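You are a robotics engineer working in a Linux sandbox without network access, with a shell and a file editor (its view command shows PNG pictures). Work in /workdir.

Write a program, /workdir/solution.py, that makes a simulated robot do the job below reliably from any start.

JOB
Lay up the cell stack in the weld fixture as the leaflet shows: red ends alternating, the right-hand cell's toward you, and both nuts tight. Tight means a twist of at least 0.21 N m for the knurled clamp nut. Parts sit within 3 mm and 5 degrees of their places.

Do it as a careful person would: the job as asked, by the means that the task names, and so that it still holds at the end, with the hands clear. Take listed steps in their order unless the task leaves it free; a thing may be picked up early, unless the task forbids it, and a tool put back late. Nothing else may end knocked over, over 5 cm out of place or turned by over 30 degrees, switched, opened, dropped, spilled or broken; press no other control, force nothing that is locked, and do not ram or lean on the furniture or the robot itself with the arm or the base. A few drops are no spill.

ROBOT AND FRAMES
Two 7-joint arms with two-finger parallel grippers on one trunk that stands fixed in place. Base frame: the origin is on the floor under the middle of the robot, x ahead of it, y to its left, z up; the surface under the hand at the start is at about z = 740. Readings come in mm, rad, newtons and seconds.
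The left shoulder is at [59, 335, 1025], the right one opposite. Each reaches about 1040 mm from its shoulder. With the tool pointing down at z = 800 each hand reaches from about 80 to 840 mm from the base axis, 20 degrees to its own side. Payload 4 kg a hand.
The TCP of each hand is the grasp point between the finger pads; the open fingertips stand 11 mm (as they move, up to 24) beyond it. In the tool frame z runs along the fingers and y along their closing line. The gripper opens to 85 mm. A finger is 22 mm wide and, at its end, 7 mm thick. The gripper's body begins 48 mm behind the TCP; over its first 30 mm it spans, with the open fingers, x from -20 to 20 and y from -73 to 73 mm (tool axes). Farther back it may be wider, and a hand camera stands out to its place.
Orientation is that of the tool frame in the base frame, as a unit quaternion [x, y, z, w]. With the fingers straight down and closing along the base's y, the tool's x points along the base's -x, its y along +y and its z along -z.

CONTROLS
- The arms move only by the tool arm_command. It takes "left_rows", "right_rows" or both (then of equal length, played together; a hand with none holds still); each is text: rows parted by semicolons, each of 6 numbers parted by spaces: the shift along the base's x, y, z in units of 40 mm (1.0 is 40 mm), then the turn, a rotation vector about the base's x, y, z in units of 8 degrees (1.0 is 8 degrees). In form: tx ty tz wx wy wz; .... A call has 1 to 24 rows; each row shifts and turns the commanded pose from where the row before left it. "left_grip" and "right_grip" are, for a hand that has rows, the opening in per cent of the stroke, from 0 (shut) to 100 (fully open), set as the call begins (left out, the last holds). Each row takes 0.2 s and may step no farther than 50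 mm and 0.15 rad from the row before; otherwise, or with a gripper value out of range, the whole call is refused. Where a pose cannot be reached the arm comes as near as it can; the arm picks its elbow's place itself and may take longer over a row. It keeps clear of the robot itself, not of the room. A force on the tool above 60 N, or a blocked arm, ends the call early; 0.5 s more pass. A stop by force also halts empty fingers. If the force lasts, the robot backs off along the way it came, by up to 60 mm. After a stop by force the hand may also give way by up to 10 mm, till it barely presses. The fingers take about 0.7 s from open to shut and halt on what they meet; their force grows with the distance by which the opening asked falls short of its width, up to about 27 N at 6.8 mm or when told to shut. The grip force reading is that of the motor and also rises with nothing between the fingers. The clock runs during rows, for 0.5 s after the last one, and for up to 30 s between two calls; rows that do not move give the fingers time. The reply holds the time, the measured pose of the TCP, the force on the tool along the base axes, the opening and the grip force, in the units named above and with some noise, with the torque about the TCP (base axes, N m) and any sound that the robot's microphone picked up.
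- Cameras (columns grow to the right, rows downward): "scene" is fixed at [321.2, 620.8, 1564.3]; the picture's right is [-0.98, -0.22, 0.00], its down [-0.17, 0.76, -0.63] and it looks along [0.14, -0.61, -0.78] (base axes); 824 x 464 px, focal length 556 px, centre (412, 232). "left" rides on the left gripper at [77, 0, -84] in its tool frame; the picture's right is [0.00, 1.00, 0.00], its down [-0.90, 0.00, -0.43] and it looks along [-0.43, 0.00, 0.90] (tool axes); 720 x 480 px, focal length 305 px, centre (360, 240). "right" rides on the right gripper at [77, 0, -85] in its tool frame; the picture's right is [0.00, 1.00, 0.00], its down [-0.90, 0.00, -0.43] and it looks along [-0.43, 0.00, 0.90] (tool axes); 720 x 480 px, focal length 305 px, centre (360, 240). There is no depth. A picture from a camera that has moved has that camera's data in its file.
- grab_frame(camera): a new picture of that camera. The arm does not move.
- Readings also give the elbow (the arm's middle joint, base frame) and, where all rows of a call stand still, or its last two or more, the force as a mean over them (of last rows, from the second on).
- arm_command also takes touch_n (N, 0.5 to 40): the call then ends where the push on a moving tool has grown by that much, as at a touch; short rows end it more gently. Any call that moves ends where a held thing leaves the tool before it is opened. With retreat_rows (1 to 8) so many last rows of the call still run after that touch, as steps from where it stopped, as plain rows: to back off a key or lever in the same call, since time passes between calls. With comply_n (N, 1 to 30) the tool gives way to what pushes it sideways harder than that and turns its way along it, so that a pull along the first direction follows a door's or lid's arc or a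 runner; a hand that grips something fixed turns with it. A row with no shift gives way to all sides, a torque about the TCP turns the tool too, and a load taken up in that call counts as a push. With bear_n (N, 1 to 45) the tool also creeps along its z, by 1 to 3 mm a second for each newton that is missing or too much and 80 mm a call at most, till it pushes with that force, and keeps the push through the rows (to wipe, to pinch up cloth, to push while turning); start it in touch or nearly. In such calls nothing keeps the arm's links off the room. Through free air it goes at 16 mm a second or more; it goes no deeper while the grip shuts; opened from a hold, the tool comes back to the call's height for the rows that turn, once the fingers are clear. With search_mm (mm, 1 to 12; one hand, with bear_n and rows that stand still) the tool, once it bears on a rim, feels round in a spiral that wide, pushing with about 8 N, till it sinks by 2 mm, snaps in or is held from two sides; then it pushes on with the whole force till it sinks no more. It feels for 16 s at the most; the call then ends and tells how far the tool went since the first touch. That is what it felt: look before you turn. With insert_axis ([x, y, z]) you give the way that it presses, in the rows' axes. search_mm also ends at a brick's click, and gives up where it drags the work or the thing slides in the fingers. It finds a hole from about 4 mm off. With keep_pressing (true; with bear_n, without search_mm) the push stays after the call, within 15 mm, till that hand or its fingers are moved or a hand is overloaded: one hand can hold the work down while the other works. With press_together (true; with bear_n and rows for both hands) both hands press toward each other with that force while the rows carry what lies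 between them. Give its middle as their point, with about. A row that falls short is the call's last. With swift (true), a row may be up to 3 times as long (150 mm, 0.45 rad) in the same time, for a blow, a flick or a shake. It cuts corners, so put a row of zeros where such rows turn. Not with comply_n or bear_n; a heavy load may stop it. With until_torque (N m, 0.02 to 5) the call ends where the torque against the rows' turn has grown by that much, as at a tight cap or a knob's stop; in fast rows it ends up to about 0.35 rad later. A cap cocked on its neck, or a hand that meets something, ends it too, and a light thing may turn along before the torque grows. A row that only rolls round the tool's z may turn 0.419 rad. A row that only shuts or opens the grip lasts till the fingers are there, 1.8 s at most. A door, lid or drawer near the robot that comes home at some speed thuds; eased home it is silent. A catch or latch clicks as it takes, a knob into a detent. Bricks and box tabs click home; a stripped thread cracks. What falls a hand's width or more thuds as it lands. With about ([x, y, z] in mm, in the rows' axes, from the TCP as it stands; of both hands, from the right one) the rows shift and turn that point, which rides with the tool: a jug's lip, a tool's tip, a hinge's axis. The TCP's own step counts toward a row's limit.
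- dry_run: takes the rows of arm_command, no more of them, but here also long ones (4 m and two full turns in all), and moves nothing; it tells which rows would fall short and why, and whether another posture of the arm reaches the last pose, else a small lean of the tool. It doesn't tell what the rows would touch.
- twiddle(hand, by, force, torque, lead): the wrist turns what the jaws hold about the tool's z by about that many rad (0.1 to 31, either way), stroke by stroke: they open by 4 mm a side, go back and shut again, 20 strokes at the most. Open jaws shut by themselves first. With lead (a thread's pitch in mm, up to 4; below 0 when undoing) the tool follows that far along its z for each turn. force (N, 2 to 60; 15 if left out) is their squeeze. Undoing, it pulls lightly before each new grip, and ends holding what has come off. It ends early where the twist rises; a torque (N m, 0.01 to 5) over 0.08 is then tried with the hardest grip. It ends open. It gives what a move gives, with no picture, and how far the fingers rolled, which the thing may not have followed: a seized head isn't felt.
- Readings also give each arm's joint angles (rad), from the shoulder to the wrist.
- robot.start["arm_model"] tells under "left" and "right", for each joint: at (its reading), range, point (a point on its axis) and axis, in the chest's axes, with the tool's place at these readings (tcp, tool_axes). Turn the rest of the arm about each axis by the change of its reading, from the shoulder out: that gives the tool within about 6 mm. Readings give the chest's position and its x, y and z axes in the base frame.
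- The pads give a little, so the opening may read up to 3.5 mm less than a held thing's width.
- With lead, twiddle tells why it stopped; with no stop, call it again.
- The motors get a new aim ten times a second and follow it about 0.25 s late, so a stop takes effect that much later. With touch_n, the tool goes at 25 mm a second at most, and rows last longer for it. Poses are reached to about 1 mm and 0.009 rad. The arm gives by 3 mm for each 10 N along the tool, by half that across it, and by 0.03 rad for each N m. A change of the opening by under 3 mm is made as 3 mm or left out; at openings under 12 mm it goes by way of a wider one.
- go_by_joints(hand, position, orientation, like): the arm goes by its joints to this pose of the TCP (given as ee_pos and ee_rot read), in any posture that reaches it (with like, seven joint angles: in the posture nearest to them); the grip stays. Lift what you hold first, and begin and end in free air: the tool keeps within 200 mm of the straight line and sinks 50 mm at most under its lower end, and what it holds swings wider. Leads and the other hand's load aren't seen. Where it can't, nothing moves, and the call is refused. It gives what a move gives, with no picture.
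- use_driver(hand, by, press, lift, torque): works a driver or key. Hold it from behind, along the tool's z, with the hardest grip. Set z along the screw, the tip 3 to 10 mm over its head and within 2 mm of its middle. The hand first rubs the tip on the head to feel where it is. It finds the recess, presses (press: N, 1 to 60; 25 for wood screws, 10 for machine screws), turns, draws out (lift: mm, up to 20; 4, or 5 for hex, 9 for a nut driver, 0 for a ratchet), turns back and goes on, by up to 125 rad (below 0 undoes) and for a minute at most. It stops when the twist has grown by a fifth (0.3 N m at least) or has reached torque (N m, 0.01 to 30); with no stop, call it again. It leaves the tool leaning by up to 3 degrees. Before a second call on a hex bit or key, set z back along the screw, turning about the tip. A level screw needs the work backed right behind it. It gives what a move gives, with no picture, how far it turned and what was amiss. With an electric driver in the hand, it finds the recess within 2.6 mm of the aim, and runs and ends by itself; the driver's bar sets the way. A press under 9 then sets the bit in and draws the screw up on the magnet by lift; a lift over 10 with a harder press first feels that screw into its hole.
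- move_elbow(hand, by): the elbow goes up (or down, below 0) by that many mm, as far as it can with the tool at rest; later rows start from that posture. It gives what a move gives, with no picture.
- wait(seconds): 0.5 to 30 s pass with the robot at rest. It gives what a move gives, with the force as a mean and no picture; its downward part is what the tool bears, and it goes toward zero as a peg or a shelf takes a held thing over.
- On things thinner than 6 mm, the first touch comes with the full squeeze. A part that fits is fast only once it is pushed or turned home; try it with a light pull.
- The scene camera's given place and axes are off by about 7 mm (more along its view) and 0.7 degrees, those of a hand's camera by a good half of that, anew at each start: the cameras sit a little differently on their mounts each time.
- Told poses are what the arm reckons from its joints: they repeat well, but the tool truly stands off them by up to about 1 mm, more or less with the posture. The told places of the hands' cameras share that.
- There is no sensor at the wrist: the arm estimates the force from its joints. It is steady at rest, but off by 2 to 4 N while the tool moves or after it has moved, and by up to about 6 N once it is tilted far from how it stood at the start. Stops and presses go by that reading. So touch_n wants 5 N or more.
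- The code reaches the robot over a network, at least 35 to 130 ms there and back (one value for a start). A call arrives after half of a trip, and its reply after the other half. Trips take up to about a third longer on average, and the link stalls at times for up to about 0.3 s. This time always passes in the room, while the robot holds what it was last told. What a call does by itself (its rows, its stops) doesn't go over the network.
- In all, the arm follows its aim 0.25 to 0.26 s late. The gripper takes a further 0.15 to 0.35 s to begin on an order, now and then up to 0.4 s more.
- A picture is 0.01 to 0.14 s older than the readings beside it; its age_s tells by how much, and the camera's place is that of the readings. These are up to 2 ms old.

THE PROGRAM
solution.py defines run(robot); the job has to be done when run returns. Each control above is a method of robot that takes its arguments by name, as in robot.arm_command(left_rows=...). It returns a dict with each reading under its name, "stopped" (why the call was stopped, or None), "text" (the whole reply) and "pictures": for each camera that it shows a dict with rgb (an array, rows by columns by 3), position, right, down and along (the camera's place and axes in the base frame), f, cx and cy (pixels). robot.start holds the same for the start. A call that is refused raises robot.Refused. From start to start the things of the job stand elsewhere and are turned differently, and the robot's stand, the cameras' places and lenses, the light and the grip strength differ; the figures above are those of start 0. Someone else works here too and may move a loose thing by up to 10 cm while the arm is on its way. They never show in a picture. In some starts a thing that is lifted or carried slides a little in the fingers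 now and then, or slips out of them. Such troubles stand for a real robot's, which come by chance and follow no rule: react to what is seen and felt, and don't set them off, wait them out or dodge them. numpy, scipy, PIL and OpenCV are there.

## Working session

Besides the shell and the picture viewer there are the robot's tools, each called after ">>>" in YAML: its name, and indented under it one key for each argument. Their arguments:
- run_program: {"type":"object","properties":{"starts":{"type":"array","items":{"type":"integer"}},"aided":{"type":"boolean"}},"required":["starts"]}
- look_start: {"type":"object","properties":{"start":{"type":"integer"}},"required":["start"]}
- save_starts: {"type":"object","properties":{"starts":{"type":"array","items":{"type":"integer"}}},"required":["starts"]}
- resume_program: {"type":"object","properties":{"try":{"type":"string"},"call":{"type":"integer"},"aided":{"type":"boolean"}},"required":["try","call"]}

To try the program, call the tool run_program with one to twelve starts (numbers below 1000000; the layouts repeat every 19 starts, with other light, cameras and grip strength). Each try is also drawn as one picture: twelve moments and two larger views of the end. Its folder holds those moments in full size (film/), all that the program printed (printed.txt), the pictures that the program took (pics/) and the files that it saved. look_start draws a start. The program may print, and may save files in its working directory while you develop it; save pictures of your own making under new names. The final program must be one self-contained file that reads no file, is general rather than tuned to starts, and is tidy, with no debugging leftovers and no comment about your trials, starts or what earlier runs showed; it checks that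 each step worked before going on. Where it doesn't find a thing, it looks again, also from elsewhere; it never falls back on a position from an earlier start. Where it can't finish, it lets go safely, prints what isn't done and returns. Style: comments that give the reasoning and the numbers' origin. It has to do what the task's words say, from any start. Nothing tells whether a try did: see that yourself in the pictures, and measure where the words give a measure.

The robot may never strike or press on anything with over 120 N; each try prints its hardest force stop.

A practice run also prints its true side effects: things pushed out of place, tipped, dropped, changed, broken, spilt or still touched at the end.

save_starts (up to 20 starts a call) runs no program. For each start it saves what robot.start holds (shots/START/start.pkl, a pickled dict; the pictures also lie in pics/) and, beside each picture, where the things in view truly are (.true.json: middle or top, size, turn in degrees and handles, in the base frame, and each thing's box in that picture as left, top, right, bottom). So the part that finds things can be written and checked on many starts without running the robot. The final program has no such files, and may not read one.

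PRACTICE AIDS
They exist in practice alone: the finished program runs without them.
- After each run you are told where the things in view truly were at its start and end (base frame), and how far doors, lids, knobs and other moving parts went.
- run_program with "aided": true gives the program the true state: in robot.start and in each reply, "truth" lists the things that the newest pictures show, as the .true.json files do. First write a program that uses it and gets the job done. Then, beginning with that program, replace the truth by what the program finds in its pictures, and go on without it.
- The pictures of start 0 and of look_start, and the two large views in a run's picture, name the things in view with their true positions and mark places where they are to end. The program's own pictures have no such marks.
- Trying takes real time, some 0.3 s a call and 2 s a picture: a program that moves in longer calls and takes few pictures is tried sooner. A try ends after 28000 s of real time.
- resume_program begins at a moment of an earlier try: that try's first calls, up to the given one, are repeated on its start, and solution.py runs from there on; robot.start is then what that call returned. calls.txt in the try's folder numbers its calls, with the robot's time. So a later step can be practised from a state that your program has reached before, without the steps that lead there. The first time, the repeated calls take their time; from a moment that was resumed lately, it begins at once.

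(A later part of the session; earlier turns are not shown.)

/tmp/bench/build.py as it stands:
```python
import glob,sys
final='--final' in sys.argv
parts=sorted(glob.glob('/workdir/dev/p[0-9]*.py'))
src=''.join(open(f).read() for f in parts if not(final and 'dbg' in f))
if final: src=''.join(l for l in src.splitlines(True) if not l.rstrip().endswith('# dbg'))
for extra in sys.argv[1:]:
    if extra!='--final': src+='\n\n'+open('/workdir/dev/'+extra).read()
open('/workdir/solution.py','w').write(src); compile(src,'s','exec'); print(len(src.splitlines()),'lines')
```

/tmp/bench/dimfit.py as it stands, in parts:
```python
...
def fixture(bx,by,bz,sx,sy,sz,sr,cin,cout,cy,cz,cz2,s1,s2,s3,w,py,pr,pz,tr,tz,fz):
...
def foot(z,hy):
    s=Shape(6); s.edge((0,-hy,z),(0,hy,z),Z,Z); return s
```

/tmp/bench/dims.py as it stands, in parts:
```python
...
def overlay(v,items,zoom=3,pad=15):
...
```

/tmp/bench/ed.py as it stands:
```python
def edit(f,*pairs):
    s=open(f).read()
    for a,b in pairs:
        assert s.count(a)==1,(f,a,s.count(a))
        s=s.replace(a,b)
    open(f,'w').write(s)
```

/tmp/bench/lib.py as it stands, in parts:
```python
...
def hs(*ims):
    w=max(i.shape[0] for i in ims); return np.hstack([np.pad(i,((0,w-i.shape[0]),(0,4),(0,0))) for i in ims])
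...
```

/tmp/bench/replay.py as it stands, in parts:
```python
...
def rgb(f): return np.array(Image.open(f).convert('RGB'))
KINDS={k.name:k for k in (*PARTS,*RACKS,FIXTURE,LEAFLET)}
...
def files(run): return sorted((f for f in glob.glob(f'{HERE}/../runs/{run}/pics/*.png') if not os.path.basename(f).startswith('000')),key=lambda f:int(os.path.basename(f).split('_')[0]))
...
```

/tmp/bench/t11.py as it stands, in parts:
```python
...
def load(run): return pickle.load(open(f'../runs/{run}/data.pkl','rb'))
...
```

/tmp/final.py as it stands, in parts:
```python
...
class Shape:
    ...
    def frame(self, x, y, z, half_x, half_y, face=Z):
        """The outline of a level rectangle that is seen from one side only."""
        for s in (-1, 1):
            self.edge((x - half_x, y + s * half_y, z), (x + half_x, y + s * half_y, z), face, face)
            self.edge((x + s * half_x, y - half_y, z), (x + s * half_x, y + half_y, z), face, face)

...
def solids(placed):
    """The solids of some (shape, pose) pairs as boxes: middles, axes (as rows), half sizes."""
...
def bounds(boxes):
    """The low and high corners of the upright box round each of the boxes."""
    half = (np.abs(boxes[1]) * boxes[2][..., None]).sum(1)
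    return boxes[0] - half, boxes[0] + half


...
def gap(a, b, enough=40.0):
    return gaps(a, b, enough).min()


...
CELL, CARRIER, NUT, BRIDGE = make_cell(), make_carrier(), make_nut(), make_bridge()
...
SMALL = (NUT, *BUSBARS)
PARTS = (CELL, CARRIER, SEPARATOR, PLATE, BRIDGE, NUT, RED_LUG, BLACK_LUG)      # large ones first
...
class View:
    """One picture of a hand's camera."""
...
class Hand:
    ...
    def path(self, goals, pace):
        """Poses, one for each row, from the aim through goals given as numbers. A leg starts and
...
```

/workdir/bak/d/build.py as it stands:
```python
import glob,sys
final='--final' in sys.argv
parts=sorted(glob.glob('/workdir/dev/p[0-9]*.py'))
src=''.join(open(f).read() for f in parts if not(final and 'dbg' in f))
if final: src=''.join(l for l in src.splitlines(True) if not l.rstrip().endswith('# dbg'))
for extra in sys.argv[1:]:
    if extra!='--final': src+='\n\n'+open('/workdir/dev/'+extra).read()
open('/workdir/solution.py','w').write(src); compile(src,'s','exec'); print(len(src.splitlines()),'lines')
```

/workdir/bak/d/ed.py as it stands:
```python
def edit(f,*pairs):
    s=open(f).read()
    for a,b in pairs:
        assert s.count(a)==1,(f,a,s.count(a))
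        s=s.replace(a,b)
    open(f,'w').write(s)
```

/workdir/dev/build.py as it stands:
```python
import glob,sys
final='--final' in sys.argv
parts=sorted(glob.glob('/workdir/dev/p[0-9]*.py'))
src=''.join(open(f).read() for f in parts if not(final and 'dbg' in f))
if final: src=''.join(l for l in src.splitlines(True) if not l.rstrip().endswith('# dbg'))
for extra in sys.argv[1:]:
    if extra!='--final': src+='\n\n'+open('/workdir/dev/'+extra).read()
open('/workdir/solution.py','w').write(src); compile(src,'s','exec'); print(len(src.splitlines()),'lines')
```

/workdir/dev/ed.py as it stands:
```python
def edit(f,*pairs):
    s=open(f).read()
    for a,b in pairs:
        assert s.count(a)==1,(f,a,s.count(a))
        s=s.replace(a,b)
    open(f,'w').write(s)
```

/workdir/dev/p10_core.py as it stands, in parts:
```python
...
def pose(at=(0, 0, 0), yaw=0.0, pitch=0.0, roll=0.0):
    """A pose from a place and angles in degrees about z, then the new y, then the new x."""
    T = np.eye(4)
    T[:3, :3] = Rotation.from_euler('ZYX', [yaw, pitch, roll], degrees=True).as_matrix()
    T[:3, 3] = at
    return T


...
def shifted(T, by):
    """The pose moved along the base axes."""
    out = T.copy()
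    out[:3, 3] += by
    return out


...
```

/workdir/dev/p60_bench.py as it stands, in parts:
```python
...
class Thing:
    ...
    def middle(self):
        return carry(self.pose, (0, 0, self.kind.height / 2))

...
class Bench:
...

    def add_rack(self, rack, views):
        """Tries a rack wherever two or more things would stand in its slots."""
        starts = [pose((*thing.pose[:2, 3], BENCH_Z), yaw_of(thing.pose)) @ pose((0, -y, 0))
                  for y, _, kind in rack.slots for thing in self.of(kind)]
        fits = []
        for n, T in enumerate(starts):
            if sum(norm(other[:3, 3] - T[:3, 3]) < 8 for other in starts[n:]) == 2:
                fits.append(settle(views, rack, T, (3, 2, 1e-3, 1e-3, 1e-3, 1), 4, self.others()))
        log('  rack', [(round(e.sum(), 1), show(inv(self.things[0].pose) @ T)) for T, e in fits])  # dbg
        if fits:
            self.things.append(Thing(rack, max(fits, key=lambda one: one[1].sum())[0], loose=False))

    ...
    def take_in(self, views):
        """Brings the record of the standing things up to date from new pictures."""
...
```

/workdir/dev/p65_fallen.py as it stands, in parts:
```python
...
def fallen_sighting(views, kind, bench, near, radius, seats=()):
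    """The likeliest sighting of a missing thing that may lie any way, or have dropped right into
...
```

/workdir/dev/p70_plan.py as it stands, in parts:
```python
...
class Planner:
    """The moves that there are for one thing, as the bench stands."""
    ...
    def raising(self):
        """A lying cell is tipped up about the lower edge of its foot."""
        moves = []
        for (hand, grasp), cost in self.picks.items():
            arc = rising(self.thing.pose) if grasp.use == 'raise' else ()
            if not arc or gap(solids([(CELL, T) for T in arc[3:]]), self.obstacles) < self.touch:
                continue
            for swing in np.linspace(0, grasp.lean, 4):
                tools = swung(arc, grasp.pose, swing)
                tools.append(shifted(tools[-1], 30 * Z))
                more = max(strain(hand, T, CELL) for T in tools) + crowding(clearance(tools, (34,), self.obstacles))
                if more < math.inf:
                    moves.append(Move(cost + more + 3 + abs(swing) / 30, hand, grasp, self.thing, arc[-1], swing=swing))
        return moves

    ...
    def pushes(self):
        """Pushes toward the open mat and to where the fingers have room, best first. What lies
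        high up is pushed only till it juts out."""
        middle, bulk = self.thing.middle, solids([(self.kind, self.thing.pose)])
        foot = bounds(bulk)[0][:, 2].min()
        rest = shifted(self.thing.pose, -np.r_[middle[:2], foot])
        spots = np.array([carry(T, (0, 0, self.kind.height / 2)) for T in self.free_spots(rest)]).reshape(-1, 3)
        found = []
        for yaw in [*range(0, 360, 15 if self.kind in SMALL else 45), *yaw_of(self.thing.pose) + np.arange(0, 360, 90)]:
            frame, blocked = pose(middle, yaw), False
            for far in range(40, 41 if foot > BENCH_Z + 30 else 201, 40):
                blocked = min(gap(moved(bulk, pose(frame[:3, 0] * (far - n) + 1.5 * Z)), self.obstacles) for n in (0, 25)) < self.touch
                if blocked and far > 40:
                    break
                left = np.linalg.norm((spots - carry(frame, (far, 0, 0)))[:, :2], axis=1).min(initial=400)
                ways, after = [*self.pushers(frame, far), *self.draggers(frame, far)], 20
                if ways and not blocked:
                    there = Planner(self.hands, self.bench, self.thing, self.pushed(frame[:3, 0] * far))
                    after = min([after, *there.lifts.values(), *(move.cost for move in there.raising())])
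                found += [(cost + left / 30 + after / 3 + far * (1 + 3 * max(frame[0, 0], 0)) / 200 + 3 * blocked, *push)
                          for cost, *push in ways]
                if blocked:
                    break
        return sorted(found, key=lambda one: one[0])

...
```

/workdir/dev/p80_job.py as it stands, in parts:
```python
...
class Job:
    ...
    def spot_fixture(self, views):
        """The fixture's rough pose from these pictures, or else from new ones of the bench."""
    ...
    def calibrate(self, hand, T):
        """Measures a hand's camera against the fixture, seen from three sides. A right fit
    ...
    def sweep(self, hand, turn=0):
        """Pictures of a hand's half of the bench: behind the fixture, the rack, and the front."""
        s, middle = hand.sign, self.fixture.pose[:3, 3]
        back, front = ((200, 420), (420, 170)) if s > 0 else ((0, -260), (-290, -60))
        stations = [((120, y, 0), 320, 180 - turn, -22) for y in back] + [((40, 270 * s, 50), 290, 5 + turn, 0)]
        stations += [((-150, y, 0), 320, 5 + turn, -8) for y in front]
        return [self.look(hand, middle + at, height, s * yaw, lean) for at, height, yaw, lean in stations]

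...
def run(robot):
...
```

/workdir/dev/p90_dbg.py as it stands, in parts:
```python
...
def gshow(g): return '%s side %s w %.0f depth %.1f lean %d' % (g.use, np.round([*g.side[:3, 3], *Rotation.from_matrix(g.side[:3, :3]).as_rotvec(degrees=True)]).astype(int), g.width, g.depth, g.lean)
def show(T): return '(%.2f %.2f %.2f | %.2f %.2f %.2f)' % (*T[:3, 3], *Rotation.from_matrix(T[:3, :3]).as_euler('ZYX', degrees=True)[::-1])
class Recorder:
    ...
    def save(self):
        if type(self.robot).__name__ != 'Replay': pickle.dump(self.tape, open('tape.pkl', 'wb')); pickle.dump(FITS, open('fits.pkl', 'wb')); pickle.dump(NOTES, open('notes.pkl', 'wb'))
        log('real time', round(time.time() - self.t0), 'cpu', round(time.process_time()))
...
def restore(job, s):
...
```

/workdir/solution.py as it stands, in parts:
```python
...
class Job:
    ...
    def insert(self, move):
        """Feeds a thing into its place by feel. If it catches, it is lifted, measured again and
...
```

```bash
cd /workdir/dev; cat > /tmp/e.py <<'EOF'
from ed import edit
edit('p60_bench.py', ('''    def add_rack(self, rack, views):''', '''    def front(self):
        """The x of the bench's front edge, where the mat ends. The nearest hundredth may be stray green."""
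        return np.quantile(self.GRID[:, :, 0, 0][self.bare], 0.01)

    def add_rack(self, rack, views):'''))
edit('p70_plan.py', ('''        """A lying cell is tipped up about the lower edge of its foot."""
''', '''        """A lying cell is tipped up about the lower edge of its foot, if that leaves it on the bench."""
'''), ('''            if not arc or gap(solids([(CELL, T) for T in arc[3:]]), self.obstacles) < self.touch:
                continue
''', '''            if not arc or gap(solids([(CELL, T) for T in arc[3:]]), self.obstacles) < self.touch or arc[-1][0, 3] < self.bench.front() + 15:
                continue
'''), ('''        high up is pushed only till it juts out."""
''', '''        high up is pushed only till it juts out. A thing's middle is kept 40 mm from the bench's front
        edge, lest it tip over it; if it may shove a small part ahead of it, so is all of it."""
'''), ('''        foot = bounds(bulk)[0][:, 2].min()
        rest = shifted(self.thing.pose, -np.r_[middle[:2], foot])
''', '''        (nearest, _, foot), limit = bounds(bulk)[0].min(0), self.bench.front() + 40
        rest = shifted(self.thing.pose, -np.r_[middle[:2], foot])
'''), ('''                if blocked and far > 40:
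                    break
''', '''                if blocked and far > 40 or far * frame[0, 0] < min(limit - (nearest if blocked else middle[0]), -4):
                    break
'''))
EOF
cp -r /workdir/dev/p[0-9]*.py /tmp/ 2>/dev/null; PYTHONPATH=. python3 /tmp/e.py; python3 build.py; python3 lint.py; cat lib.py | head -30; sed -n 494,521p p80_job.py; sed -n '/^def hemmed_in/,$p' p70_plan.py; sed -n '/def find_fallen/,+25p' p65_fallen.py | head -50; grep -n "^def \|^class " p65_fallen.py; sed -n 126,142p p80_job.py
```

```text
2734 lines
unused run
unused restore
unused __getattr__
import glob, os, pickle, json, time
HERE=os.path.dirname(os.path.abspath(__file__))
for f in sorted(glob.glob(HERE+'/p[0-9]*.py')): exec(compile(open(f).read(),f,'exec'))
np.set_printoptions(precision=2,suppress=True,linewidth=170)
def save(n,im): cv2.imwrite(n,np.ascontiguousarray(im[...,::-1]))
def vs(*ims):
    w=max(i.shape[1] for i in ims); return np.vstack([np.pad(i,((0,4),(0,w-i.shape[1]),(0,0))) for i in ims])
def hs(*ims):
    w=max(i.shape[0] for i in ims); return np.hstack([np.pad(i,((0,w-i.shape[0]),(0,4),(0,0))) for i in ims])
def overlay(v,items,zoom=2,pad=None,mask=False):
    im=np.clip(v.image,0,255).astype(np.uint8)
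    if mask: im[v.open==0]=im[v.open==0]//2+np.uint8([60,0,60])
    im=cv2.resize(im,None,fx=zoom,fy=zoom,interpolation=cv2.INTER_CUBIC); A=[np.zeros((0,2))]
    for shape,T,others in items:
        e=Edges(v,shape,T,2,others); uv=v.project(carry(T,e.points)); A.append(uv)
        met=(e.strength*np.exp(-.5*((e.found-e.across(v,T)[:,None])/.8)**2)).max(1,initial=0)
        for p,m in zip(uv,met): cv2.circle(im,tuple(np.round(((p+.5)*zoom-.5)*16).astype(int)),18,(0,255,0) if m>.4 else (255,0,255),-1,cv2.LINE_AA,4)
    A=np.concatenate(A)
    if pad is not None and len(A):
        lo=np.maximum(A.min(0)-pad,0).astype(int)*zoom; hi=(A.max(0)+pad).astype(int)*zoom; im=im[lo[1]:hi[1],lo[0]:hi[0]]
    return np.ascontiguousarray(im[::-1,::-1])
def shot(n):
    st=pickle.load(open(f'{HERE}/../shots/{n}/start.pkl','rb')); T={}
    for c in ('scene','left','right'):
        for t in json.load(open(f'{HERE}/../shots/{n}/pics/000_{c}.true.json'))['things']: T[(t['name'],tuple(t['centre']))]=t
    px=[t['centre'] for t in T.values() if t['name']=='pressure plate']; F=np.array([px[0][0]-45,(px[0][1]+px[1][1])/2+261,740])
    return st,list(T.values()),F
        """A move in two parts takes longer, so it is weighed only where the direct ones are awkward."""
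        moves = [move for planner in planners for move in planner.direct(place)]
        return (self.choose([move for move in moves if move.cost < AWKWARD])
                or self.choose([move for move in moves if move.cost >= AWKWARD]
                               + [move for planner in planners for move in planner.indirect(place)]))

    def find(self, places):
        """Searches for what has been lost, and for what is needed next if there is none."""
        bench, kinds = self.bench, [place.kind for place in places]
        for kind in bench.missing():
            if bench.lost[kind] or kind is kinds[0] and not bench.loose(kind):
                self.search(kind)
        self.in_vain = 0 if any(map(bench.loose, kinds)) else self.in_vain + 1
        if self.in_vain:
            raise Trouble('no %s was found' % kinds[0].name)

    def adopt(self, places):
        """A thing may have dropped right into its place; then it only has to be checked there."""
        for place in places:
            for thing in self.bench.loose(place.kind):
                if place.doubts < 2 and place.guides(thing, self.fixture.pose):
                    for move in sorted(Planner(self.hands, self.bench, thing).arrivals(place), key=lambda move: move.cost):
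                        log('ADOPT', place.name, show(thing.pose))  # dbg
                        place.move, thing.pose, thing.loose = move, move.goal, False
                        self.confirm(move)
                        return True
        return False

def hemmed_in(hands, bench, fixture, places):
    """The low things that will be much harder to get at, if at all, once the stack stands beside them."""
    stack = [(place.kind, place.seats(fixture)[0]) for place in places if place.kind in (PLATE, CELL, CARRIER)]
    for thing in [thing for kind in SMALL for thing in bench.loose(kind)]:
        now = bench.others(thing)
        later = stack + [(kind, T) for kind, T in now if kind not in (*SHEETS, CELL, CARRIER)]
        costs = [min(pick_costs(hands, bench, thing, solids(some)).values(), default=99) for some in (now, later)]
        log("  hemmed?", thing.kind.name, costs) if costs[1] > 4 else 0  # dbg
        if costs[1] > min(costs[0] + 2.5, 98):
            yield thing
9:class Clues:
58:def cover(clues, kind, places, turns, strict):
74:def leaders(places, scores, count):
81:def fallen_guesses(clues, kind, near, radius, chance):
109:def tumbled_fit(views, kind, T, reach, others):
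117:def on_mat(kind, T):
121:def laid_flat(kind, T):
128:def fallen_sighting(views, kind, bench, near, radius, seats=()):
177:def hunches(views, kind, bench):
    def search(self, kind):
        """Looks for a missing thing where one was lost, and then all over the bench."""
        bench = self.bench
        for _ in range(3):
            if bench.lost[kind] and kind in bench.missing():
                self.search_round(kind, bench.lost[kind].pop())
        for turn in (0, 70):
            if kind in bench.missing():
                views = [view for hand in self.hands for view in self.sweep(hand, turn + 20 * self.in_vain)]
                bench.take_in(views)
                for spot in hunches(views, kind, bench):
                    if kind in bench.missing():
                        self.search_round(kind, spot)
        bench.lost[kind].clear()

    # ------------------------------------------------------------ taking up
```

```bash
cd /workdir/dev; sed -n 128,134p p65_fallen.py; sed -n 104,125p p80_job.py; sed -n 11,23p p80_job.py; cat > t80.py <<'EOF'
from replay import *
S=pickle.load(open('../runs/049_start255/snaps.pkl','rb'))
k=max(k for k,s in S.items() if sum(i is not None for i in s['places'])==8); s=S[k]
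class R: start=pickle.load(open('../runs/049_start255/tape.pkl','rb'))[0][2]
job=Job(R()); restore(job,s); b=job.bench
b.things=[t for t in b.things if not (t.loose and (t.kind in SMALL or t.kind is CELL))]
name={k.name:k for k in PARTS}; print(list(name))
BR=[k for k in SMALL if 'bridge' in k.name][0]; BL=[k for k in SMALL if 'black' in k.name][0]; RD=[k for k in SMALL if 'red' in k.name][0]
for kind,x,y,a in ((BR,486,121,39),(BR,427,-126,90),(BR,488,-84,-25),(BL,546,97,38),(RD,427,181,-84),(NUT,476,48,0),(NUT,476,-178,0)):
    b.things.append(Thing(kind,pose((x,y,740),a+90)))
def view(n):
    f=f'../runs/051_start312/pics/{n}.png'; J=json.load(open(f[:-4]+'.json'))
    return View(dict(J,rgb=rgb(f)),85,np.zeros_like(job.hands[0].errors))
V=[view(n) for n in ('446_left','448_left','450_left','452_left')]
out=fallen_sighting(V,CELL,b,np.array([460,25,740.]),120); print(out)
pickle.dump(([(t.kind.name,t.pose,t.loose) for t in b.things],out,k),open('/tmp/s312.pkl','wb'))
T=out if isinstance(out,np.ndarray) else [o for o in out if getattr(o,'shape',0)==(4,4)][0]
save('../v/m.png',hs(*[overlay(v,[(t.kind,t.pose,()) for t in b.things if t.kind in SMALL]+[(CELL,T,())],1) for v in V[1:]]))
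EOF
time python3 t80.py
```

```text
def fallen_sighting(views, kind, bench, near, radius, seats=()):
    """The likeliest sighting of a missing thing that may lie any way, or have dropped right into
    one of some seats: its score, and the thing."""
    clues, fits = [Clues(view, kind, bench) for view in views], []
    middle, chance = pose(kind.height / 2 * Z), np.random.default_rng(0)

    def rate(start, reach):
    def search_round(self, kind, near):
        """Looks at a spot from four sides for a missing thing, standing or fallen. A true sighting
        of a fallen one scores 0.3 to 0.6, others up to 0.2; one far off the spot is looked at again.
        After searches in vain, it looks from other sides and tries for weaker sightings too."""
        for last in (False, True):
            hand = min(self.hands, key=lambda hand: norm(hand.shoulder - near) - 120 * (hand is self.busy))
            views = [self.look(hand, near, 280, hand.sign * (yaw - 15 * self.in_vain), 11) for yaw in (275, 185, 95, 5)]
            self.bench.take_in(views)
            self.bench.find_leaflet()
            if kind not in self.bench.missing():
                return
            seats = [place.seats(shifted(self.fixture.pose, place.thread * Z))[0]
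                     for place in self.places if place.kind is kind and not place.move]
            score, thing = fallen_sighting(views, kind, self.bench, near, 180, seats)
            log('  sighting', kind.name, near, round(score, 2), show(thing.pose), 'TRUTH', true_near(views[-1].truth, kind, thing.pose) or true_all(views[-1].truth, kind))  # dbg
            if score > 0.26 - 0.04 * self.in_vain and (last or norm(thing.middle[:2] - near[:2]) < 70):
                self.bench.things.append(thing)
                return
            if score < 0.15:
                return
            near = np.r_[thing.middle[:2], BENCH_Z]

    def __init__(self, robot):
        self.robot = robot
        self.hands = [Hand(robot, 'right'), Hand(robot, 'left')]
        self.bench = Bench()
        self.steps = make_steps()
        self.places = [place for step in self.steps for place in step]
        self.fixture = None
        self.busy = None        # the hand that is out over the bench
        self.move = None        # the move that it is making
        self.in_vain = 0        # searches in a row that found nothing

    # ------------------------------------------------------------ looking round

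['cell', 'busbar carrier', 'separator', 'pressure plate', 'bridge busbar', 'clamp nut', 'red pole lug', 'black pole lug']
(np.float64(0.2831893683209092), <lib.Thing object at 0x7fdf6add1080>)
Traceback (most recent call last):
  File "/workdir/dev/t80.py", line 17, in <module>
    T=out if isinstance(out,np.ndarray) else [o for o in out if getattr(o,'shape',0)==(4,4)][0]
                                             ~~~~~~~~~~~~~~~~~~~~~~~~~~~~~~~~~~~~~~~~~~~~~~~^^^
IndexError: list index out of range

real	0m30.391s
user	0m32.740s
sys	0m0.536s
```

View /workdir/v/m.png

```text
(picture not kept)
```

```bash
cd /workdir/dev; cat > t81.py <<'EOF'
from replay import *
things,out,k=pickle.load(open('/tmp/s312.pkl','rb'))
S=pickle.load(open('../runs/049_start255/snaps.pkl','rb')); s=S[k]
class R: start=pickle.load(open('../runs/049_start255/tape.pkl','rb'))[0][2]
job=Job(R()); restore(job,s); b=job.bench
b.things=[Thing(KINDS[n],T,l) for n,T,l in things]
cell=Thing(CELL,out[1].pose); b.things.append(cell); print(show(cell.pose),cell.middle,b.front())
def report(cell):
    P=Planner(job.hands,b,cell); print('picks',[(h.side,g.use,gshow(g),round(c,1)) for (h,g),c in P.picks.items()][:6],'raising',len(P.raising()))
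    t=time.time(); L=P.pushes(); seen=set()
    for cost,hand,width,first,last,press in L:
        d=tuple(np.round((last-first)[:2,3]))
        if (d,press) not in seen and len(seen)<10: seen.add((d,press)); print(round(cost,1),hand.side,width,press,np.round(first[:3,3]),d)
    print(len(L),time.time()-t)
report(cell)
EOF
time python3 t81.py; sed -n 143,182p p70_plan.py
```

```text
(403.82 6.85 766.76 | 87.61 -4.07 89.90) [449.28   6.63 768.65] 402.0
picks [('right', 'raise', 'raise side [-55   0  94   0   0  90] w 20 depth 2.2 lean -88', np.float64(0.5)), ('right', 'raise', 'raise side [-55   0  94   0   0 -90] w 20 depth 2.2 lean 75', np.float64(2.5)), ('right', 'raise', 'raise side [-55   0  94   0   0 -90] w 20 depth 2.2 lean 88', np.float64(0.2)), ('right', 'raise', 'raise side [55  0 94  0  0 90] w 20 depth 2.2 lean -88', np.float64(0.5)), ('right', 'raise', 'raise side [55  0 94  0  0 90] w 20 depth 2.2 lean -75', np.float64(3.7)), ('right', 'raise', 'raise side [ 55   0  94   0   0 -90] w 20 depth 2.2 lean 75', np.float64(1.1))] raising 0
8.4 left 45 0 [396. -84. 770.] (np.float64(44.0), np.float64(75.0))
9.1 left 45 0 [376. -66. 764.] (np.float64(62.0), np.float64(62.0))
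9.4 left 45 0 [376. -66. 764.] (np.float64(33.0), np.float64(33.0))
10.1 left 45 0 [367. -75. 766.] (np.float64(76.0), np.float64(76.0))
10.3 left 45 0 [367. -75. 766.] (np.float64(47.0), np.float64(47.0))
11.4 right 0 19.2 [449.   7. 823.] (np.float64(41.0), np.float64(69.0))
12.1 left 0 19.2 [449.   7. 823.] (np.float64(57.0), np.float64(57.0))
12.4 left 0 19.2 [449.   7. 823.] (np.float64(28.0), np.float64(28.0))
13.3 right 45 0 [449. -86. 782.] (np.float64(0.0), np.float64(87.0))
14.2 left 45 0 [449. -99. 784.] (np.float64(0.0), np.float64(107.0))
335 6.5069825649261475


def terminal_grasps():
    """A lying cell is too wide for the hand, but a terminal stands out by 3 mm, which is enough to
    raise it by. The fingers' corners come to its middle, where it can swing between them."""
    return [Grasp(CELL, pose((a * TERMINAL_X, 0, 94.2), yaw), 20, 2.2, lean, (90 - abs(lean)) / 15, 'raise', 2.5)
            for a in (-1, 1) for yaw in (90, 270) for lean in (-88, -75, -60, -45, 45, 60, 75, 88)]


def lug_grasps(kind):
    """By the foot, if it stands on its head. If it lies, its sleeve slopes down to the mat, so the
    fingers come in lengthwise, and hold it 2 mm high."""
    grasps = [Grasp(kind, pose(kind.height * Z, yaw) @ pose(-2 * np.sign(lean) * X), 15.5, 14.7, lean, abs(lean) / 10, 'place')
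              for yaw in ROUND for lean in (-60, -52, -44, 44, 52, 60)]
    for grasp in grasps:
        grasp.out, grasp.way = -Z, [pose(-22 * Z), np.eye(4)]
    return grasps + [Grasp(kind, pose(yaw=yaw, roll=180), 24 if yaw % 180 else 21, 7.5, lean, 0, 'lift')
                     for yaw in range(0, 360, 90) for lean in range(-54, 55, 12)]


ROUND = range(0, 360, 30)
GRASPS = {SEPARATOR: top_grasps(SEPARATOR, ((0, 3), (180, 3)), (22,), 18),
          PLATE: top_grasps(PLATE, ((0, 8), (180, 8)), (19.5, 11.5), 18),
          CELL: top_grasps(CELL, ((0, 26), (180, 26)), (14,), 12),
          CARRIER: top_grasps(CARRIER, ((90, 22), (270, 22)), (14,), 0),
          NUT: top_grasps(NUT, [(yaw, 30) for yaw in ROUND], (11.5,), 0),
          BRIDGE: top_grasps(BRIDGE, [(yaw, norm(np.abs(pose(yaw=yaw)[:2, 1]) @ (24, 16))) for yaw in ROUND], (12.5,), 0),
          RED_LUG: top_grasps(RED_LUG, [(yaw, 15.5) for yaw in ROUND], (14.7,), 0),
          BLACK_LUG: top_grasps(BLACK_LUG, [(yaw, 15.5) for yaw in ROUND], (14.7,), 0)}
# Further ones for things that have fallen.
RESCUES = {SEPARATOR: rim_grasps(SEPARATOR, 3, 18) + slanted_grasps(SEPARATOR, 3) + edge_grasps(SEPARATOR, 80, 3),
           PLATE: rim_grasps(PLATE, 8, 18) + slanted_grasps(PLATE, 8) + edge_grasps(PLATE, 84, 8),
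           CELL: rim_grasps(CELL, 26, 26) + terminal_grasps(),
           BRIDGE: [Grasp(BRIDGE, pose(yaw=yaw, roll=180), 24 if yaw % 180 else 52, 12, lean, 0, 'lift')
                    for yaw in range(0, 360, 90) for lean in range(-60, 61, 12)],
           # The pads touch a nut's rim only along one line, so it is their corners that are set on that.
           NUT: [Grasp(NUT, pose(6 * Z, yaw, roll=180) @ pose(3 * np.sign(lean) * X), 30, 7.5, lean, 0, 'lift')
                 for yaw in ROUND for lean in range(-54, 55, 12)],
           RED_LUG: lug_grasps(RED_LUG), BLACK_LUG: lug_grasps(BLACK_LUG)}

real	0m8.478s
user	0m8.392s
sys	0m0.159s
```

```bash
cd /workdir/dev; sed -n 61,80p p80_job.py; cat > mk312.py <<'EOF'
from replay import *
import base64,zlib,subprocess
things,out,k=pickle.load(open('/tmp/s312.pkl','rb'))
s=pickle.load(open('../runs/049_start255/snaps.pkl','rb'))[k]
print([(n,l) for n,T,l in things], s['places'], [n for n,*_ in s['things']])
small=[(n,T) for n,T,l in things if l and KINDS[n] in SMALL]
blob=base64.b64encode(zlib.compress(pickle.dumps((s,small)))).decode()
open('x312.py','w').write(f'''
import base64, zlib
_init = Job.__init__
def _resumed(job, robot):
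    s, small = pickle.loads(zlib.decompress(base64.b64decode("{blob}")))
    _init(job, robot); keep = [(h.errors.copy(), h.told_error, h.aim) for h in job.hands]
    restore(job, s); b = job.bench
    for h, v in zip(job.hands, keep): h.errors, h.told_error, h.aim = v
    job.busy = job.hands[1]
    b.things = [t for t in b.things if not (t.loose and (t.kind in SMALL or t.kind is CELL or t.kind is CARRIER))]
    b.lost.clear(); b.lost[CELL].append(np.array([450., 10, 740]))
    def survey():
        views = []
        for hand in job.hands[::-1]:
            views += job.calibrate(hand, job.fixture.pose) + job.sweep(hand)[3:]
        b.take_in(views)
    job.survey = survey
    job.steps = job.steps[:[i for i, st in enumerate(job.steps) if st[0].kind is CELL][-1] + 1]
Job.__init__ = _resumed
''')
subprocess.run(['python3','build.py','x312.py'])
EOF
python3 mk312.py; sed -n 29,52p p70_plan.py; sed -n 594,617p p80_job.py
```

```text
    def calibrate(self, hand, T):
        """Measures a hand's camera against the fixture, seen from three sides. A right fit
        meets about 0.7 of the edges."""
        for turn in (0, 15, 30):
            views = [self.look(hand, carry(T, (0, 0, 30)), 260, hand.sign * (yaw + turn), lean)
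                     for yaw, lean in ((5, 15), (90, 0), (180, -20))]
            errors, T, quality = calibrate(views, self.spot_fixture(views[::-1][:1 + turn]))
            log('calibrated', hand.side, errors, quality, show(T))  # dbg
            if quality > 0.5:
                break
        else:
            raise Trouble('the weld fixture could not be measured')
        if self.fixture is None:
            self.fixture = Thing(FIXTURE, pose((*T[:2, 3], BENCH_Z), yaw_of(T)), loose=False)
            self.bench.things.append(self.fixture)
        hand.errors = np.r_[errors, self.fixture.pose[:3, 3] - T[:3, 3]]
        for view in views:
            view.correct(hand.errors)
        return views

2755 lines
[('weld fixture', False), ('cell', False), ('cell', False), ('cell', False), ('busbar carrier', True), ('separator', False), ('separator', False), ('pressure plate', False), ('pressure plate', False), ('sheet rack', False), ('cell rack', False), ('separator', False), ('leaflet', False), ('bridge busbar', True), ('bridge busbar', True), ('bridge busbar', True), ('black pole lug', True), ('red pole lug', True), ('clamp nut', True), ('clamp nut', True)] [5, 6, 18, 8, 7, 2, 1, 3, None, None, None, None, None, None, None, None, None] ['weld fixture', 'cell', 'cell', 'cell', 'busbar carrier', 'separator', 'separator', 'pressure plate', 'pressure plate', 'bridge busbar', 'bridge busbar', 'bridge busbar', 'clamp nut', 'clamp nut', 'red pole lug', 'black pole lug', 'sheet rack', 'cell rack', 'separator', 'leaflet']
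def make_steps():
    """The leaflet's steps 2 to 6. The robot stands on the fixture's -x side, so the right-hand
    cell is the one at -y, and its red end is toward the robot at a turn of 180 degrees."""
    sides = (('left', 1), ('right', -1))
    sheets = [Place('middle separator', SEPARATOR, (0, 0, FLOOR), COMB_TOP - FLOOR)]
    sheets += [Place(side + ' separator', SEPARATOR, (0, a * PITCH, FLOOR), COMB_TOP - FLOOR) for side, a in sides]
    sheets += [Place(side + ' plate', PLATE, (0, a * PLATE_Y, FLOOR), COMB_TOP - FLOOR) for side, a in sides]
    # The cells that have to be turned round go first, while the separators can still give way.
    cells = [Place('cell %d from the right' % (n + 1), CELL, (0, (n - 1.5) * PITCH, FLOOR), PLATE.height, 180 * (1 - n % 2))
             for n in (2, 0, 1, 3)]
    carrier = [Place('carrier', CARRIER, (0, 0, CARRIER_Z), STUD_TOP - CARRIER_Z)]
    nuts = [Place(side + ' nut', NUT, (0, a * STUD_Y, NUT_Z), 3, thread=STUD_TOP - 3 - NUT_Z) for side, a in sides]
    bars = [Place('far %s bridge' % side, BRIDGE, (TERMINAL_X, a * PITCH, TERMINAL_Z), 5) for side, a in sides]
    bars += [Place('near bridge', BRIDGE, (-TERMINAL_X, 0, TERMINAL_Z), 5),
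             Place('black lug', BLACK_LUG, (-TERMINAL_X, 1.5 * PITCH, TERMINAL_Z), 5),
             Place('red lug', RED_LUG, (-TERMINAL_X, -1.5 * PITCH, TERMINAL_Z), 5)]
    return sheets, cells, carrier, nuts, bars


# ---------------------------------------------------------------- ways to hold a thing

PICK_PLAY, PUT_PLAY = 14.0, 8.0     # by how much the fingers open wider than a thing, to take and to leave it


    def work(self, step):
        """Fills the places of one step. They are all looked at again if there was trouble meanwhile,
        and in the last step, whose parts only lie in their windows."""
        troubles, doubtful = 0, list(step) * (step is self.steps[-1])
        for _ in range(8 * len(step) + MOST_TROUBLES):
            snapshot(self)  # dbg
            places = [place for place in step if not place.move]
            if not places and not doubtful:
                return
            try:
                if places:
                    self.advance(places)
                else:
                    self.confirm(doubtful.pop().move)
            except (Trouble, ValueError) as trouble:        # the latter from a fit that can't be solved
                print('Trouble:', trouble)
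                log('TROUBLE', trouble)  # dbg
                log(__import__('traceback').format_exc()) if isinstance(trouble, ValueError) else 0  # dbg
                troubles, doubtful = troubles + 1, list(step)
            self.tidy_up()
            if troubles > MOST_TROUBLES or self.in_vain > 2:
                break
        raise Trouble('a step could not be finished')
```

>>> resume_program:
  try: "051_start312"
  call: 406
  aided: false

```text
start 312: the program ran to its end; ended at 829 s after 22 calls; force stops 0; side effects: none; picture: runs/052_start312/film.png
truly, at the start (base frame, mm): prismatic cell middle [877.0, 253.0, 787.0], turned 88.0 degrees; prismatic cell middle [682.0, 234.0, 793.0], turned -90.0 degrees; prismatic cell middle [682.0, 176.0, 793.0], turned -90.0 degrees; prismatic cell middle [682.0, 118.0, 793.0], turned -90.0 degrees; pressure plate middle [692.0, -245.0, 788.0], turned -90.0 degrees; pressure plate middle [692.0, -405.0, 788.0], turned -90.0 degrees; insulating separator middle [692.0, -283.0, 786.0], turned -90.0 degrees; insulating separator middle [692.0, -326.0, 786.0], turned -90.0 degrees; insulating separator middle [692.0, -363.0, 786.0], turned -90.0 degrees; busbar carrier middle [501.0, -356.0, 753.0], turned 87.0 degrees; bridge busbar middle [486.0, 121.0, 750.0], turned 39.0 degrees; bridge busbar middle [768.0, 57.0, 750.0], turned -110.0 degrees; bridge busbar middle [489.0, -81.0, 750.0], turned -24.0 degrees; black pole lug middle [546.0, 97.0, 751.0], turned 38.0 degrees; red pole lug middle [427.0, 181.0, 751.0], turned -84.0 degrees; knurled clamp nut middle [476.0, 48.0, 748.0], turned -4.0 degrees
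truly, at the end (base frame, mm): prismatic cell middle [647.0, -79.0, 801.0], turned -90.0 degrees; prismatic cell middle [648.0, -49.0, 801.0], turned 90.0 degrees; prismatic cell middle [451.0, 5.0, 764.0], turned 64.0 degrees; prismatic cell middle [647.0, -111.0, 801.0], turned 90.0 degrees; pressure plate middle [647.0, -1.0, 796.0], turned -90.0 degrees; pressure plate middle [646.0, -129.0, 796.0], turned -90.0 degrees; insulating separator middle [647.0, -64.0, 794.0], turned -90.0 degrees; insulating separator middle [647.0, -34.0, 794.0], turned -90.0 degrees; insulating separator middle [647.0, -95.0, 794.0], turned -90.0 degrees; busbar carrier middle [501.0, -356.0, 753.0], turned 87.0 degrees; bridge busbar middle [486.0, 121.0, 750.0], turned 39.0 degrees; bridge busbar middle [427.0, -126.0, 750.0], turned 90.0 degrees; bridge busbar middle [488.0, -84.0, 750.0], turned -25.0 degrees; black pole lug middle [546.0, 97.0, 751.0], turned 38.0 degrees; red pole lug middle [427.0, 181.0, 751.0], turned -84.0 degrees; knurled clamp nut middle [476.0, -178.0, 748.0], turned -24.0 degrees
Giving up: the weld fixture could not be measured
Not in place: cell 4 from the right, carrier, left nut, right nut, far left bridge, far right bridge, near bridge, black lug, red lug
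```

```bash
cd /workdir/dev; ls ../runs/051_start312/pics/*.png | xargs -n1 basename | sort -n | head -22 | tr '\n' ' '; grep -n "told_error" p50*.py | head; cat > /tmp/e.py <<'EOF'
from ed import edit
edit('mk312.py', ("blob=base64.b64encode(zlib.compress(pickle.dumps((s,small)))).decode()", '''class R: start=pickle.load(open('../runs/049_start255/tape.pkl','rb'))[0][2]
job=Job(R()); F=files('051_start312'); errs=[]
for hand in job.hands:
    V=[View(dict(json.load(open(f[:-4]+'.json')),rgb=rgb(f)),85,hand.errors) for f in [f for f in F if hand.side in os.path.basename(f)][:3]]
    e,T,q=calibrate(V,job.spot_fixture(V[::-1][:1])); print(hand.side,e,show(T),q)
    errs.append(np.r_[e,s['things'][0][1][:3,3]-T[:3,3]])
print(errs)
blob=base64.b64encode(zlib.compress(pickle.dumps((s,errs)))).decode()'''),
("    s, small = pickle","    s, errs = pickle"),
("    job.busy = job.hands[1]\n","    job.busy = job.hands[1]\n    for h, e in zip(job.hands, errs): h.errors = e\n"),
("job.calibrate(hand, job.fixture.pose) + job.sweep(hand)[3:]","job.sweep(hand)[3:]"))
EOF
PYTHONPATH=. python3 /tmp/e.py; python3 mk312.py | tail -5
```

```text
000_left.png 000_right.png 000_scene.png 004_right.png 006_right.png 009_right.png 011_right.png 014_right.png 018_right.png 020_right.png 023_right.png 027_left.png 029_left.png 032_left.png 034_left.png 037_left.png 041_left.png 043_left.png 046_left.png 053_right.png 057_right.png 068_right.png 42:        self.told_error = np.zeros(3)
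66:        T = pose(self.reply[self.side + '_ee_pos'] + self.told_error)
235:        self.told_error = self.told_error + view.tool[:3, 3] - self.tool[:3, 3]
[0 0s] spot [(np.float64(0.93), '(643.88 -66.70 740.00 | 0.00 0.00 -0.00)')]
right [-4.68 -0.34 -1.67  0.25  0.23 -0.37  0.82 -0.01 -0.13] (646.13 -62.14 739.23 | -0.00 0.05 0.18) 0.6869391090712106
[0 0s] spot [(np.float64(0.9), '(647.71 -65.32 740.00 | 0.00 0.00 0.00)')]
left [ 1.69 -2.84 10.47  0.08 -0.22  0.1   0.59 -0.08  0.49] (646.75 -64.48 740.06 | -0.01 0.01 0.07) 0.687451700326776
[array([-4.68, -0.34, -1.67,  0.25,  0.23, -0.37,  0.82, -0.01, -0.13,  2.06, -1.3 ,  0.77]), array([ 1.69, -2.84, 10.47,  0.08, -0.22,  0.1 ,  0.59, -0.08,  0.49,  1.44,  1.05, -0.06])]
```

>>> resume_program:
  try: "051_start312"
  call: 406
  aided: false

```text
start 312: the program ran to its end; ended at 1450 s after 242 calls; force stops 0; side effects: none; picture: runs/053_start312/film.png
truly, at the start (base frame, mm): prismatic cell middle [877.0, 253.0, 787.0], turned 88.0 degrees; prismatic cell middle [682.0, 234.0, 793.0], turned -90.0 degrees; prismatic cell middle [682.0, 176.0, 793.0], turned -90.0 degrees; prismatic cell middle [682.0, 118.0, 793.0], turned -90.0 degrees; pressure plate middle [692.0, -245.0, 788.0], turned -90.0 degrees; pressure plate middle [692.0, -405.0, 788.0], turned -90.0 degrees; insulating separator middle [692.0, -283.0, 786.0], turned -90.0 degrees; insulating separator middle [692.0, -326.0, 786.0], turned -90.0 degrees; insulating separator middle [692.0, -363.0, 786.0], turned -90.0 degrees; busbar carrier middle [501.0, -356.0, 753.0], turned 87.0 degrees; bridge busbar middle [486.0, 121.0, 750.0], turned 39.0 degrees; bridge busbar middle [768.0, 57.0, 750.0],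 turned -110.0 degrees; bridge busbar middle [489.0, -81.0, 750.0], turned -24.0 degrees; black pole lug middle [546.0, 97.0, 751.0], turned 38.0 degrees; red pole lug middle [427.0, 181.0, 751.0], turned -84.0 degrees; knurled clamp nut middle [476.0, 48.0, 748.0], turned -4.0 degrees
truly, at the end (base frame, mm): prismatic cell middle [647.0, -79.0, 801.0], turned -90.0 degrees; prismatic cell middle [648.0, -49.0, 801.0], turned 90.0 degrees; prismatic cell middle [646.0, -19.0, 801.0], turned -90.0 degrees; prismatic cell middle [647.0, -111.0, 801.0], turned 90.0 degrees; pressure plate middle [647.0, -1.0, 796.0], turned -90.0 degrees; pressure plate middle [646.0, -129.0, 796.0], turned -90.0 degrees; insulating separator middle [647.0, -64.0, 794.0], turned -90.0 degrees; insulating separator middle [647.0, -35.0, 794.0], turned -90.0 degrees; busbar carrier middle [501.0, -356.0, 753.0], turned 87.0 degrees; bridge busbar middle [489.0, 182.0, 750.0], turned 46.0 degrees; bridge busbar middle [427.0, -126.0, 750.0], turned 90.0 degrees; bridge busbar middle [488.0, -84.0, 750.0], turned -25.0 degrees; black pole lug middle [546.0, 97.0, 751.0], turned 38.0 degrees; red pole lug middle [427.0, 181.0, 751.0], turned -84.0 degrees; knurled clamp nut middle [498.0, 148.0, 748.0], turned 4.0 degrees; knurled clamp nut middle [476.0, -178.0, 748.0], turned -24.0 degrees
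Trouble: the cell had to be pushed from where it lay
Trouble: the cell had to be pushed from where it lay
Trouble: the cell had to be pushed from where it lay
Trouble: the cell had to be pushed from where it lay
Trouble: the cell slipped out of the fingers
Not in place: carrier, left nut, right nut, far left bridge, far right bridge, near bridge, black lug, red lug
```

```bash
cut -c1-220 /workdir/runs/053_start312/log.txt | grep -v "check\|hemmed" | head -70
```

```text
[24 826s]   new busbar carrier (502.42 -355.24 740.80 | -0.10 -0.01 176.63) 0.68
[24 826s]   new bridge busbar (428.17 -125.09 739.68 | 0.02 0.16 0.07) 0.69
[24 826s]   new bridge busbar (486.85 122.23 739.68 | 0.01 0.01 128.77) 0.68
[24 826s]   new bridge busbar (489.07 -83.25 739.70 | -0.05 -0.01 65.72) 0.61
[24 826s]   new clamp nut (476.99 -177.21 740.11 | 0.02 -0.07 -0.00) 0.68
[24 826s]   new red pole lug (427.78 181.91 740.55 | 0.00 0.03 6.41) 0.72
[24 826s]   new black pole lug (546.34 98.03 740.31 | 0.01 -0.01 127.96) 0.73
[33 856s]   seats [0.]
[33 856s]   sighting cell [450.  10. 740.] 0.38 (404.99 5.55 758.77 | 85.99 -5.89 90.43) TRUTH []
[35 890s] SHOVE cell left 9.4 45 0 [377.4  -67.41 763.79   0.    -0.    45.  ] [410.63 -34.17 763.79   0.    -0.    45.  ]
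[39 903s]   shoved None [410.63 -34.17 763.79   0.    -0.    45.  ] [ 0.1 -1.  -0.5]
[41 907s] TROUBLE the cell had to be pushed from where it lay
[50 928s]   seats [0.]
[50 928s]   sighting cell [482.86  39.58 740.  ] 0.41 (419.09 32.80 760.00 | 86.23 -6.02 91.42) TRUTH []
[51 928s] SHOVE cell left 8.2 45 0 [410.58 -57.24 763.79   0.    -0.    59.32] [434.57 -16.82 763.79   0.    -0.    59.32]
[55 968s]   shoved None [434.57 -16.82 763.79   0.    -0.    59.32] [-0.2 -2.6  1. ]
[57 973s] TROUBLE the cell had to be pushed from where it lay
[66 993s]   FORGET bridge busbar (486.85 122.23 739.68 | 0.01 0.01 128.77) 0.02 0.08 False
[66 993s]   seats [0.]
[66 993s]   sighting cell [488.07  72.78 740.  ] 0.42 (426.17 52.22 760.97 | 87.14 -6.69 93.41) TRUTH []
[67 993s] SHOVE cell left 7.2 45 0 [436.02 -43.81 763.79   0.    -0.    70.16] [451.97   0.4  763.79   0.    -0.    70.16]
[71 1035s]   shoved None [451.97   0.4  763.79   0.    -0.    70.16] [-0.7 -1.3 -0.1]
[73 1039s] TROUBLE the cell had to be pushed from where it lay
[82 1059s]   seats [0.]
[82 1059s]   sighting cell [487.46  98.78 740.  ] 0.44 (429.04 72.65 760.70 | 86.55 -6.64 96.55) TRUTH []
[91 1102s]   seats [0. 0. 0.]
[91 1102s]   sighting bridge busbar [486.85 122.23 740.  ] 0.44 (489.30 160.05 739.85 | 0.60 -0.31 133.87) TRUTH []
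[92 1102s] SHOVE cell left 7.8 45 0 [436.45 -20.91 763.79   0.    -0.    69.02] [453.28  22.98 763.79   0.    -0.    69.02]
[96 1140s]   shoved None [453.28  22.98 763.79   0.    -0.    69.02] [-0.3 -2.4 -1.2]
[98 1144s] TROUBLE the cell had to be pushed from where it lay
[107 1163s]   FORGET bridge busbar (489.30 160.05 739.85 | 0.60 -0.31 133.87) 0.01 0.05 False
[107 1163s]   seats [0.]
[107 1163s]   sighting cell [490.66 121.82 740.  ] 0.42 (433.22 93.98 761.04 | 86.76 -6.78 99.09) TRUTH []
[109 1191s] STAGE cell RESCUE  right cost 3.7 raise side [ 55   0  94   0   0 -90] w 20 depth 2.2 lean 88 (433.22 93.98 761.04 | 86.76 -6.78 99.09) -> (420.87 93.56 748.15 | 0.00 -6.78 99.09)
[112 1198s]   hover [0.67 0.64 0.59 0.65 0.17] 0.26 (-0.03 -0.04 0.02 | -0.14 0.01 -0.18) (433.24 93.97 760.99 | 86.62 -6.59 99.09)
[114 1201s]   way False (-0.77 -0.70 -0.69 | -0.32 0.01 0.27) [1.3 0.6 0.1]
[116 1204s]   gripped 20.7 26.6 [ 0.6 -0.6  2.3] (2.16 -0.02 -0.79 | 0.15 -0.07 0.26)
[130 1238s]   new bridge busbar (489.52 183.63 739.65 | 0.03 -0.02 136.03) 0.72
[130 1238s]   new clamp nut (498.83 149.64 740.22 | 0.02 0.02 0.00) 0.76
[131 1238s] cell 4 from the right   left cost 2.6 place side [ 0  0 91  0  0  0] w 26 depth 14.0 lean 12 (420.93 93.50 748.10 | 0.00 -6.59 99.09) -> (648.11 -17.94 754.00 | 0.00 0.00 0.10)
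[133 1249s]   inspect True (-12.25 -1.31 0.26 | -0.96 5.90 -0.58)
[134 1249s] cell 4 from the right   left cost 2.6 place side [ 0  0 91  0  0  0] w 26 depth 14.0 lean 12 (424.15 81.66 746.95 | -0.89 -0.69 98.51) -> (648.11 -17.94 754.00 | 0.00 0.00 0.10)
[136 1256s]   inspect True (-0.26 0.06 -0.60 | 0.08 0.28 0.08)
[139 1259s]   hover [0.51 0.39] 0.96 (0.34 -0.61 -4.59 | 0.73 0.00 0.30) (424.74 81.87 741.77 | -0.08 -0.40 98.88)
[142 1264s]   gripped 26.4 27.0 [0.5 2.2 0.1] (-0.29 0.16 0.49 | 0.49 0.14 0.19)
[147 1273s]   held ['0.41', '0.28', '0.48', '0.51'] (1.32 0.06 -11.18 | -0.01 1.30 -0.04)
[147 1273s]   in hand (1.32 0.06 -11.18 | -0.01 1.30 -0.04) w 26.4
[149 1274s]   held ['0.64', '0.55', '0.26', '0.26'] (0.12 0.02 -0.11 | -0.02 0.07 -0.03)
[149 1274s]   in hand (0.10 0.02 -0.08 | -0.02 0.05 -0.03) w 26.4
[149 1274s]   anchor 0.66 (0.40 0.13 0.09 | -0.02 -0.03 -0.01) miss (-1.54 -0.24 94.96 | 0.10 0.57 -0.07)
[151 1275s]   held ['0.64', '-0.44', '0.37', '0.27'] (0.20 -0.18 -2.85 | -0.04 0.18 -0.39)
[151 1275s]   in hand (-0.03 0.00 0.02 | -0.03 0.24 -0.01) w 26.4
[151 1275s]   anchor 0.66 (0.16 0.03 0.16 | -0.00 -0.00 -0.03) miss (0.38 -0.02 91.70 | -0.15 0.20 -0.07)
[152 1280s]   fed True short 4 (4.60 0.14 40.14 | -0.08 -1.03 0.09) [ 4.2  1.3 -6.9]
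[152 1280s]   CAUGHT
[160 1299s]   side 0.68
[160 1299s]   witness (-2.04 -0.58 -1.70 | 0.28 3.64 0.02) TRUTH None
[162 1300s]   held ['0.61', '-0.47', '0.23', '0.24'] (0.43 0.31 -8.72 | 0.05 -0.11 -0.07)
[162 1300s]   in hand (0.10 0.09 1.34 | -0.04 0.63 -0.13) w 26.4
[164 1301s]   held ['0.64', '0.55', '0.44', '0.24'] (0.61 -0.02 -0.28 | -0.00 0.87 0.03)
[164 1301s]   in hand (0.56 -0.01 -0.22 | -0.00 0.79 0.03) w 26.4
[164 1301s]   anchor 0.64 (0.21 0.10 0.13 | -0.02 -0.02 -0.01) miss (-0.49 -0.59 94.51 | -0.10 0.84 0.09)
[166 1302s]   held ['0.64', '0.55', '0.56', '0.25'] (0.08 0.00 -0.34 | -0.02 0.75 -0.00)
[166 1302s]   in hand (0.00 0.00 -0.13 | -0.02 0.69 0.01) w 26.4
[166 1302s]   anchor 0.63 (0.28 0.17 0.13 | -0.01 -0.03 -0.03) miss (-1.28 -0.12 91.26 | -0.14 0.74 0.14)
[168 1304s]   held ['0.66', '0.56', '0.21', '0.23'] (0.42 -0.01 -0.11 | -0.01 0.73 -0.01)
[168 1304s]   in hand (-0.02 -0.01 -0.18 | -0.02 0.34 -0.01) w 26.4
[168 1304s]   anchor 0.64 (0.22 0.21 0.04 | -0.03 -0.02 -0.02) miss (-0.74 0.27 88.92 | 0.24 0.55 0.15)
[170 1305s]   held ['0.65', '0.55', '0.23', '0.25'] (0.32 0.00 0.05 | 0.02 1.02 0.02)
[170 1305s]   in hand (-0.09 -0.00 -0.04 | 0.00 0.64 0.01) w 26.4
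```

```bash
cd /workdir/dev; mkdir -p ../bak/n; cp p[0-9]*.py ../bak/n/; python3 build.py --final; cp ../solution.py ../bak/final_n.py; diff ../bak/final_m.py ../solution.py; grep -c "dbg\|TRUTH\|pickle" ../solution.py; python3 -c "import sys; sys.path.insert(0,'/workdir'); sys.dont_write_bytecode=True; import solution; print('ok')"
```

```text
2602 lines
1170a1171,1174
>     def front(self):
>         """The x of the bench's front edge, where the mat ends. The nearest hundredth may be stray green."""
>         return np.quantile(self.GRID[:, :, 0, 0][self.bare], 0.01)
> 
1821c1825
<         """A lying cell is tipped up about the lower edge of its foot."""
---
>         """A lying cell is tipped up about the lower edge of its foot, if that leaves it on the bench."""
1825c1829
<             if not arc or gap(solids([(CELL, T) for T in arc[3:]]), self.obstacles) < self.touch:
---
>             if not arc or gap(solids([(CELL, T) for T in arc[3:]]), self.obstacles) < self.touch or arc[-1][0, 3] < self.bench.front() + 15:
1930c1934,1935
<         high up is pushed only till it juts out."""
---
>         high up is pushed only till it juts out. A thing's middle is kept 40 mm from the bench's front
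>         edge, lest it tip over it; if it may shove a small part ahead of it, so is all of it."""
1932c1937
<         foot = bounds(bulk)[0][:, 2].min()
---
>         (nearest, _, foot), limit = bounds(bulk)[0].min(0), self.bench.front() + 40
1940c1945
<                 if blocked and far > 40:
---
>                 if blocked and far > 40 or far * frame[0, 0] < min(limit - (nearest if blocked else middle[0]), -4):
0
ok
```

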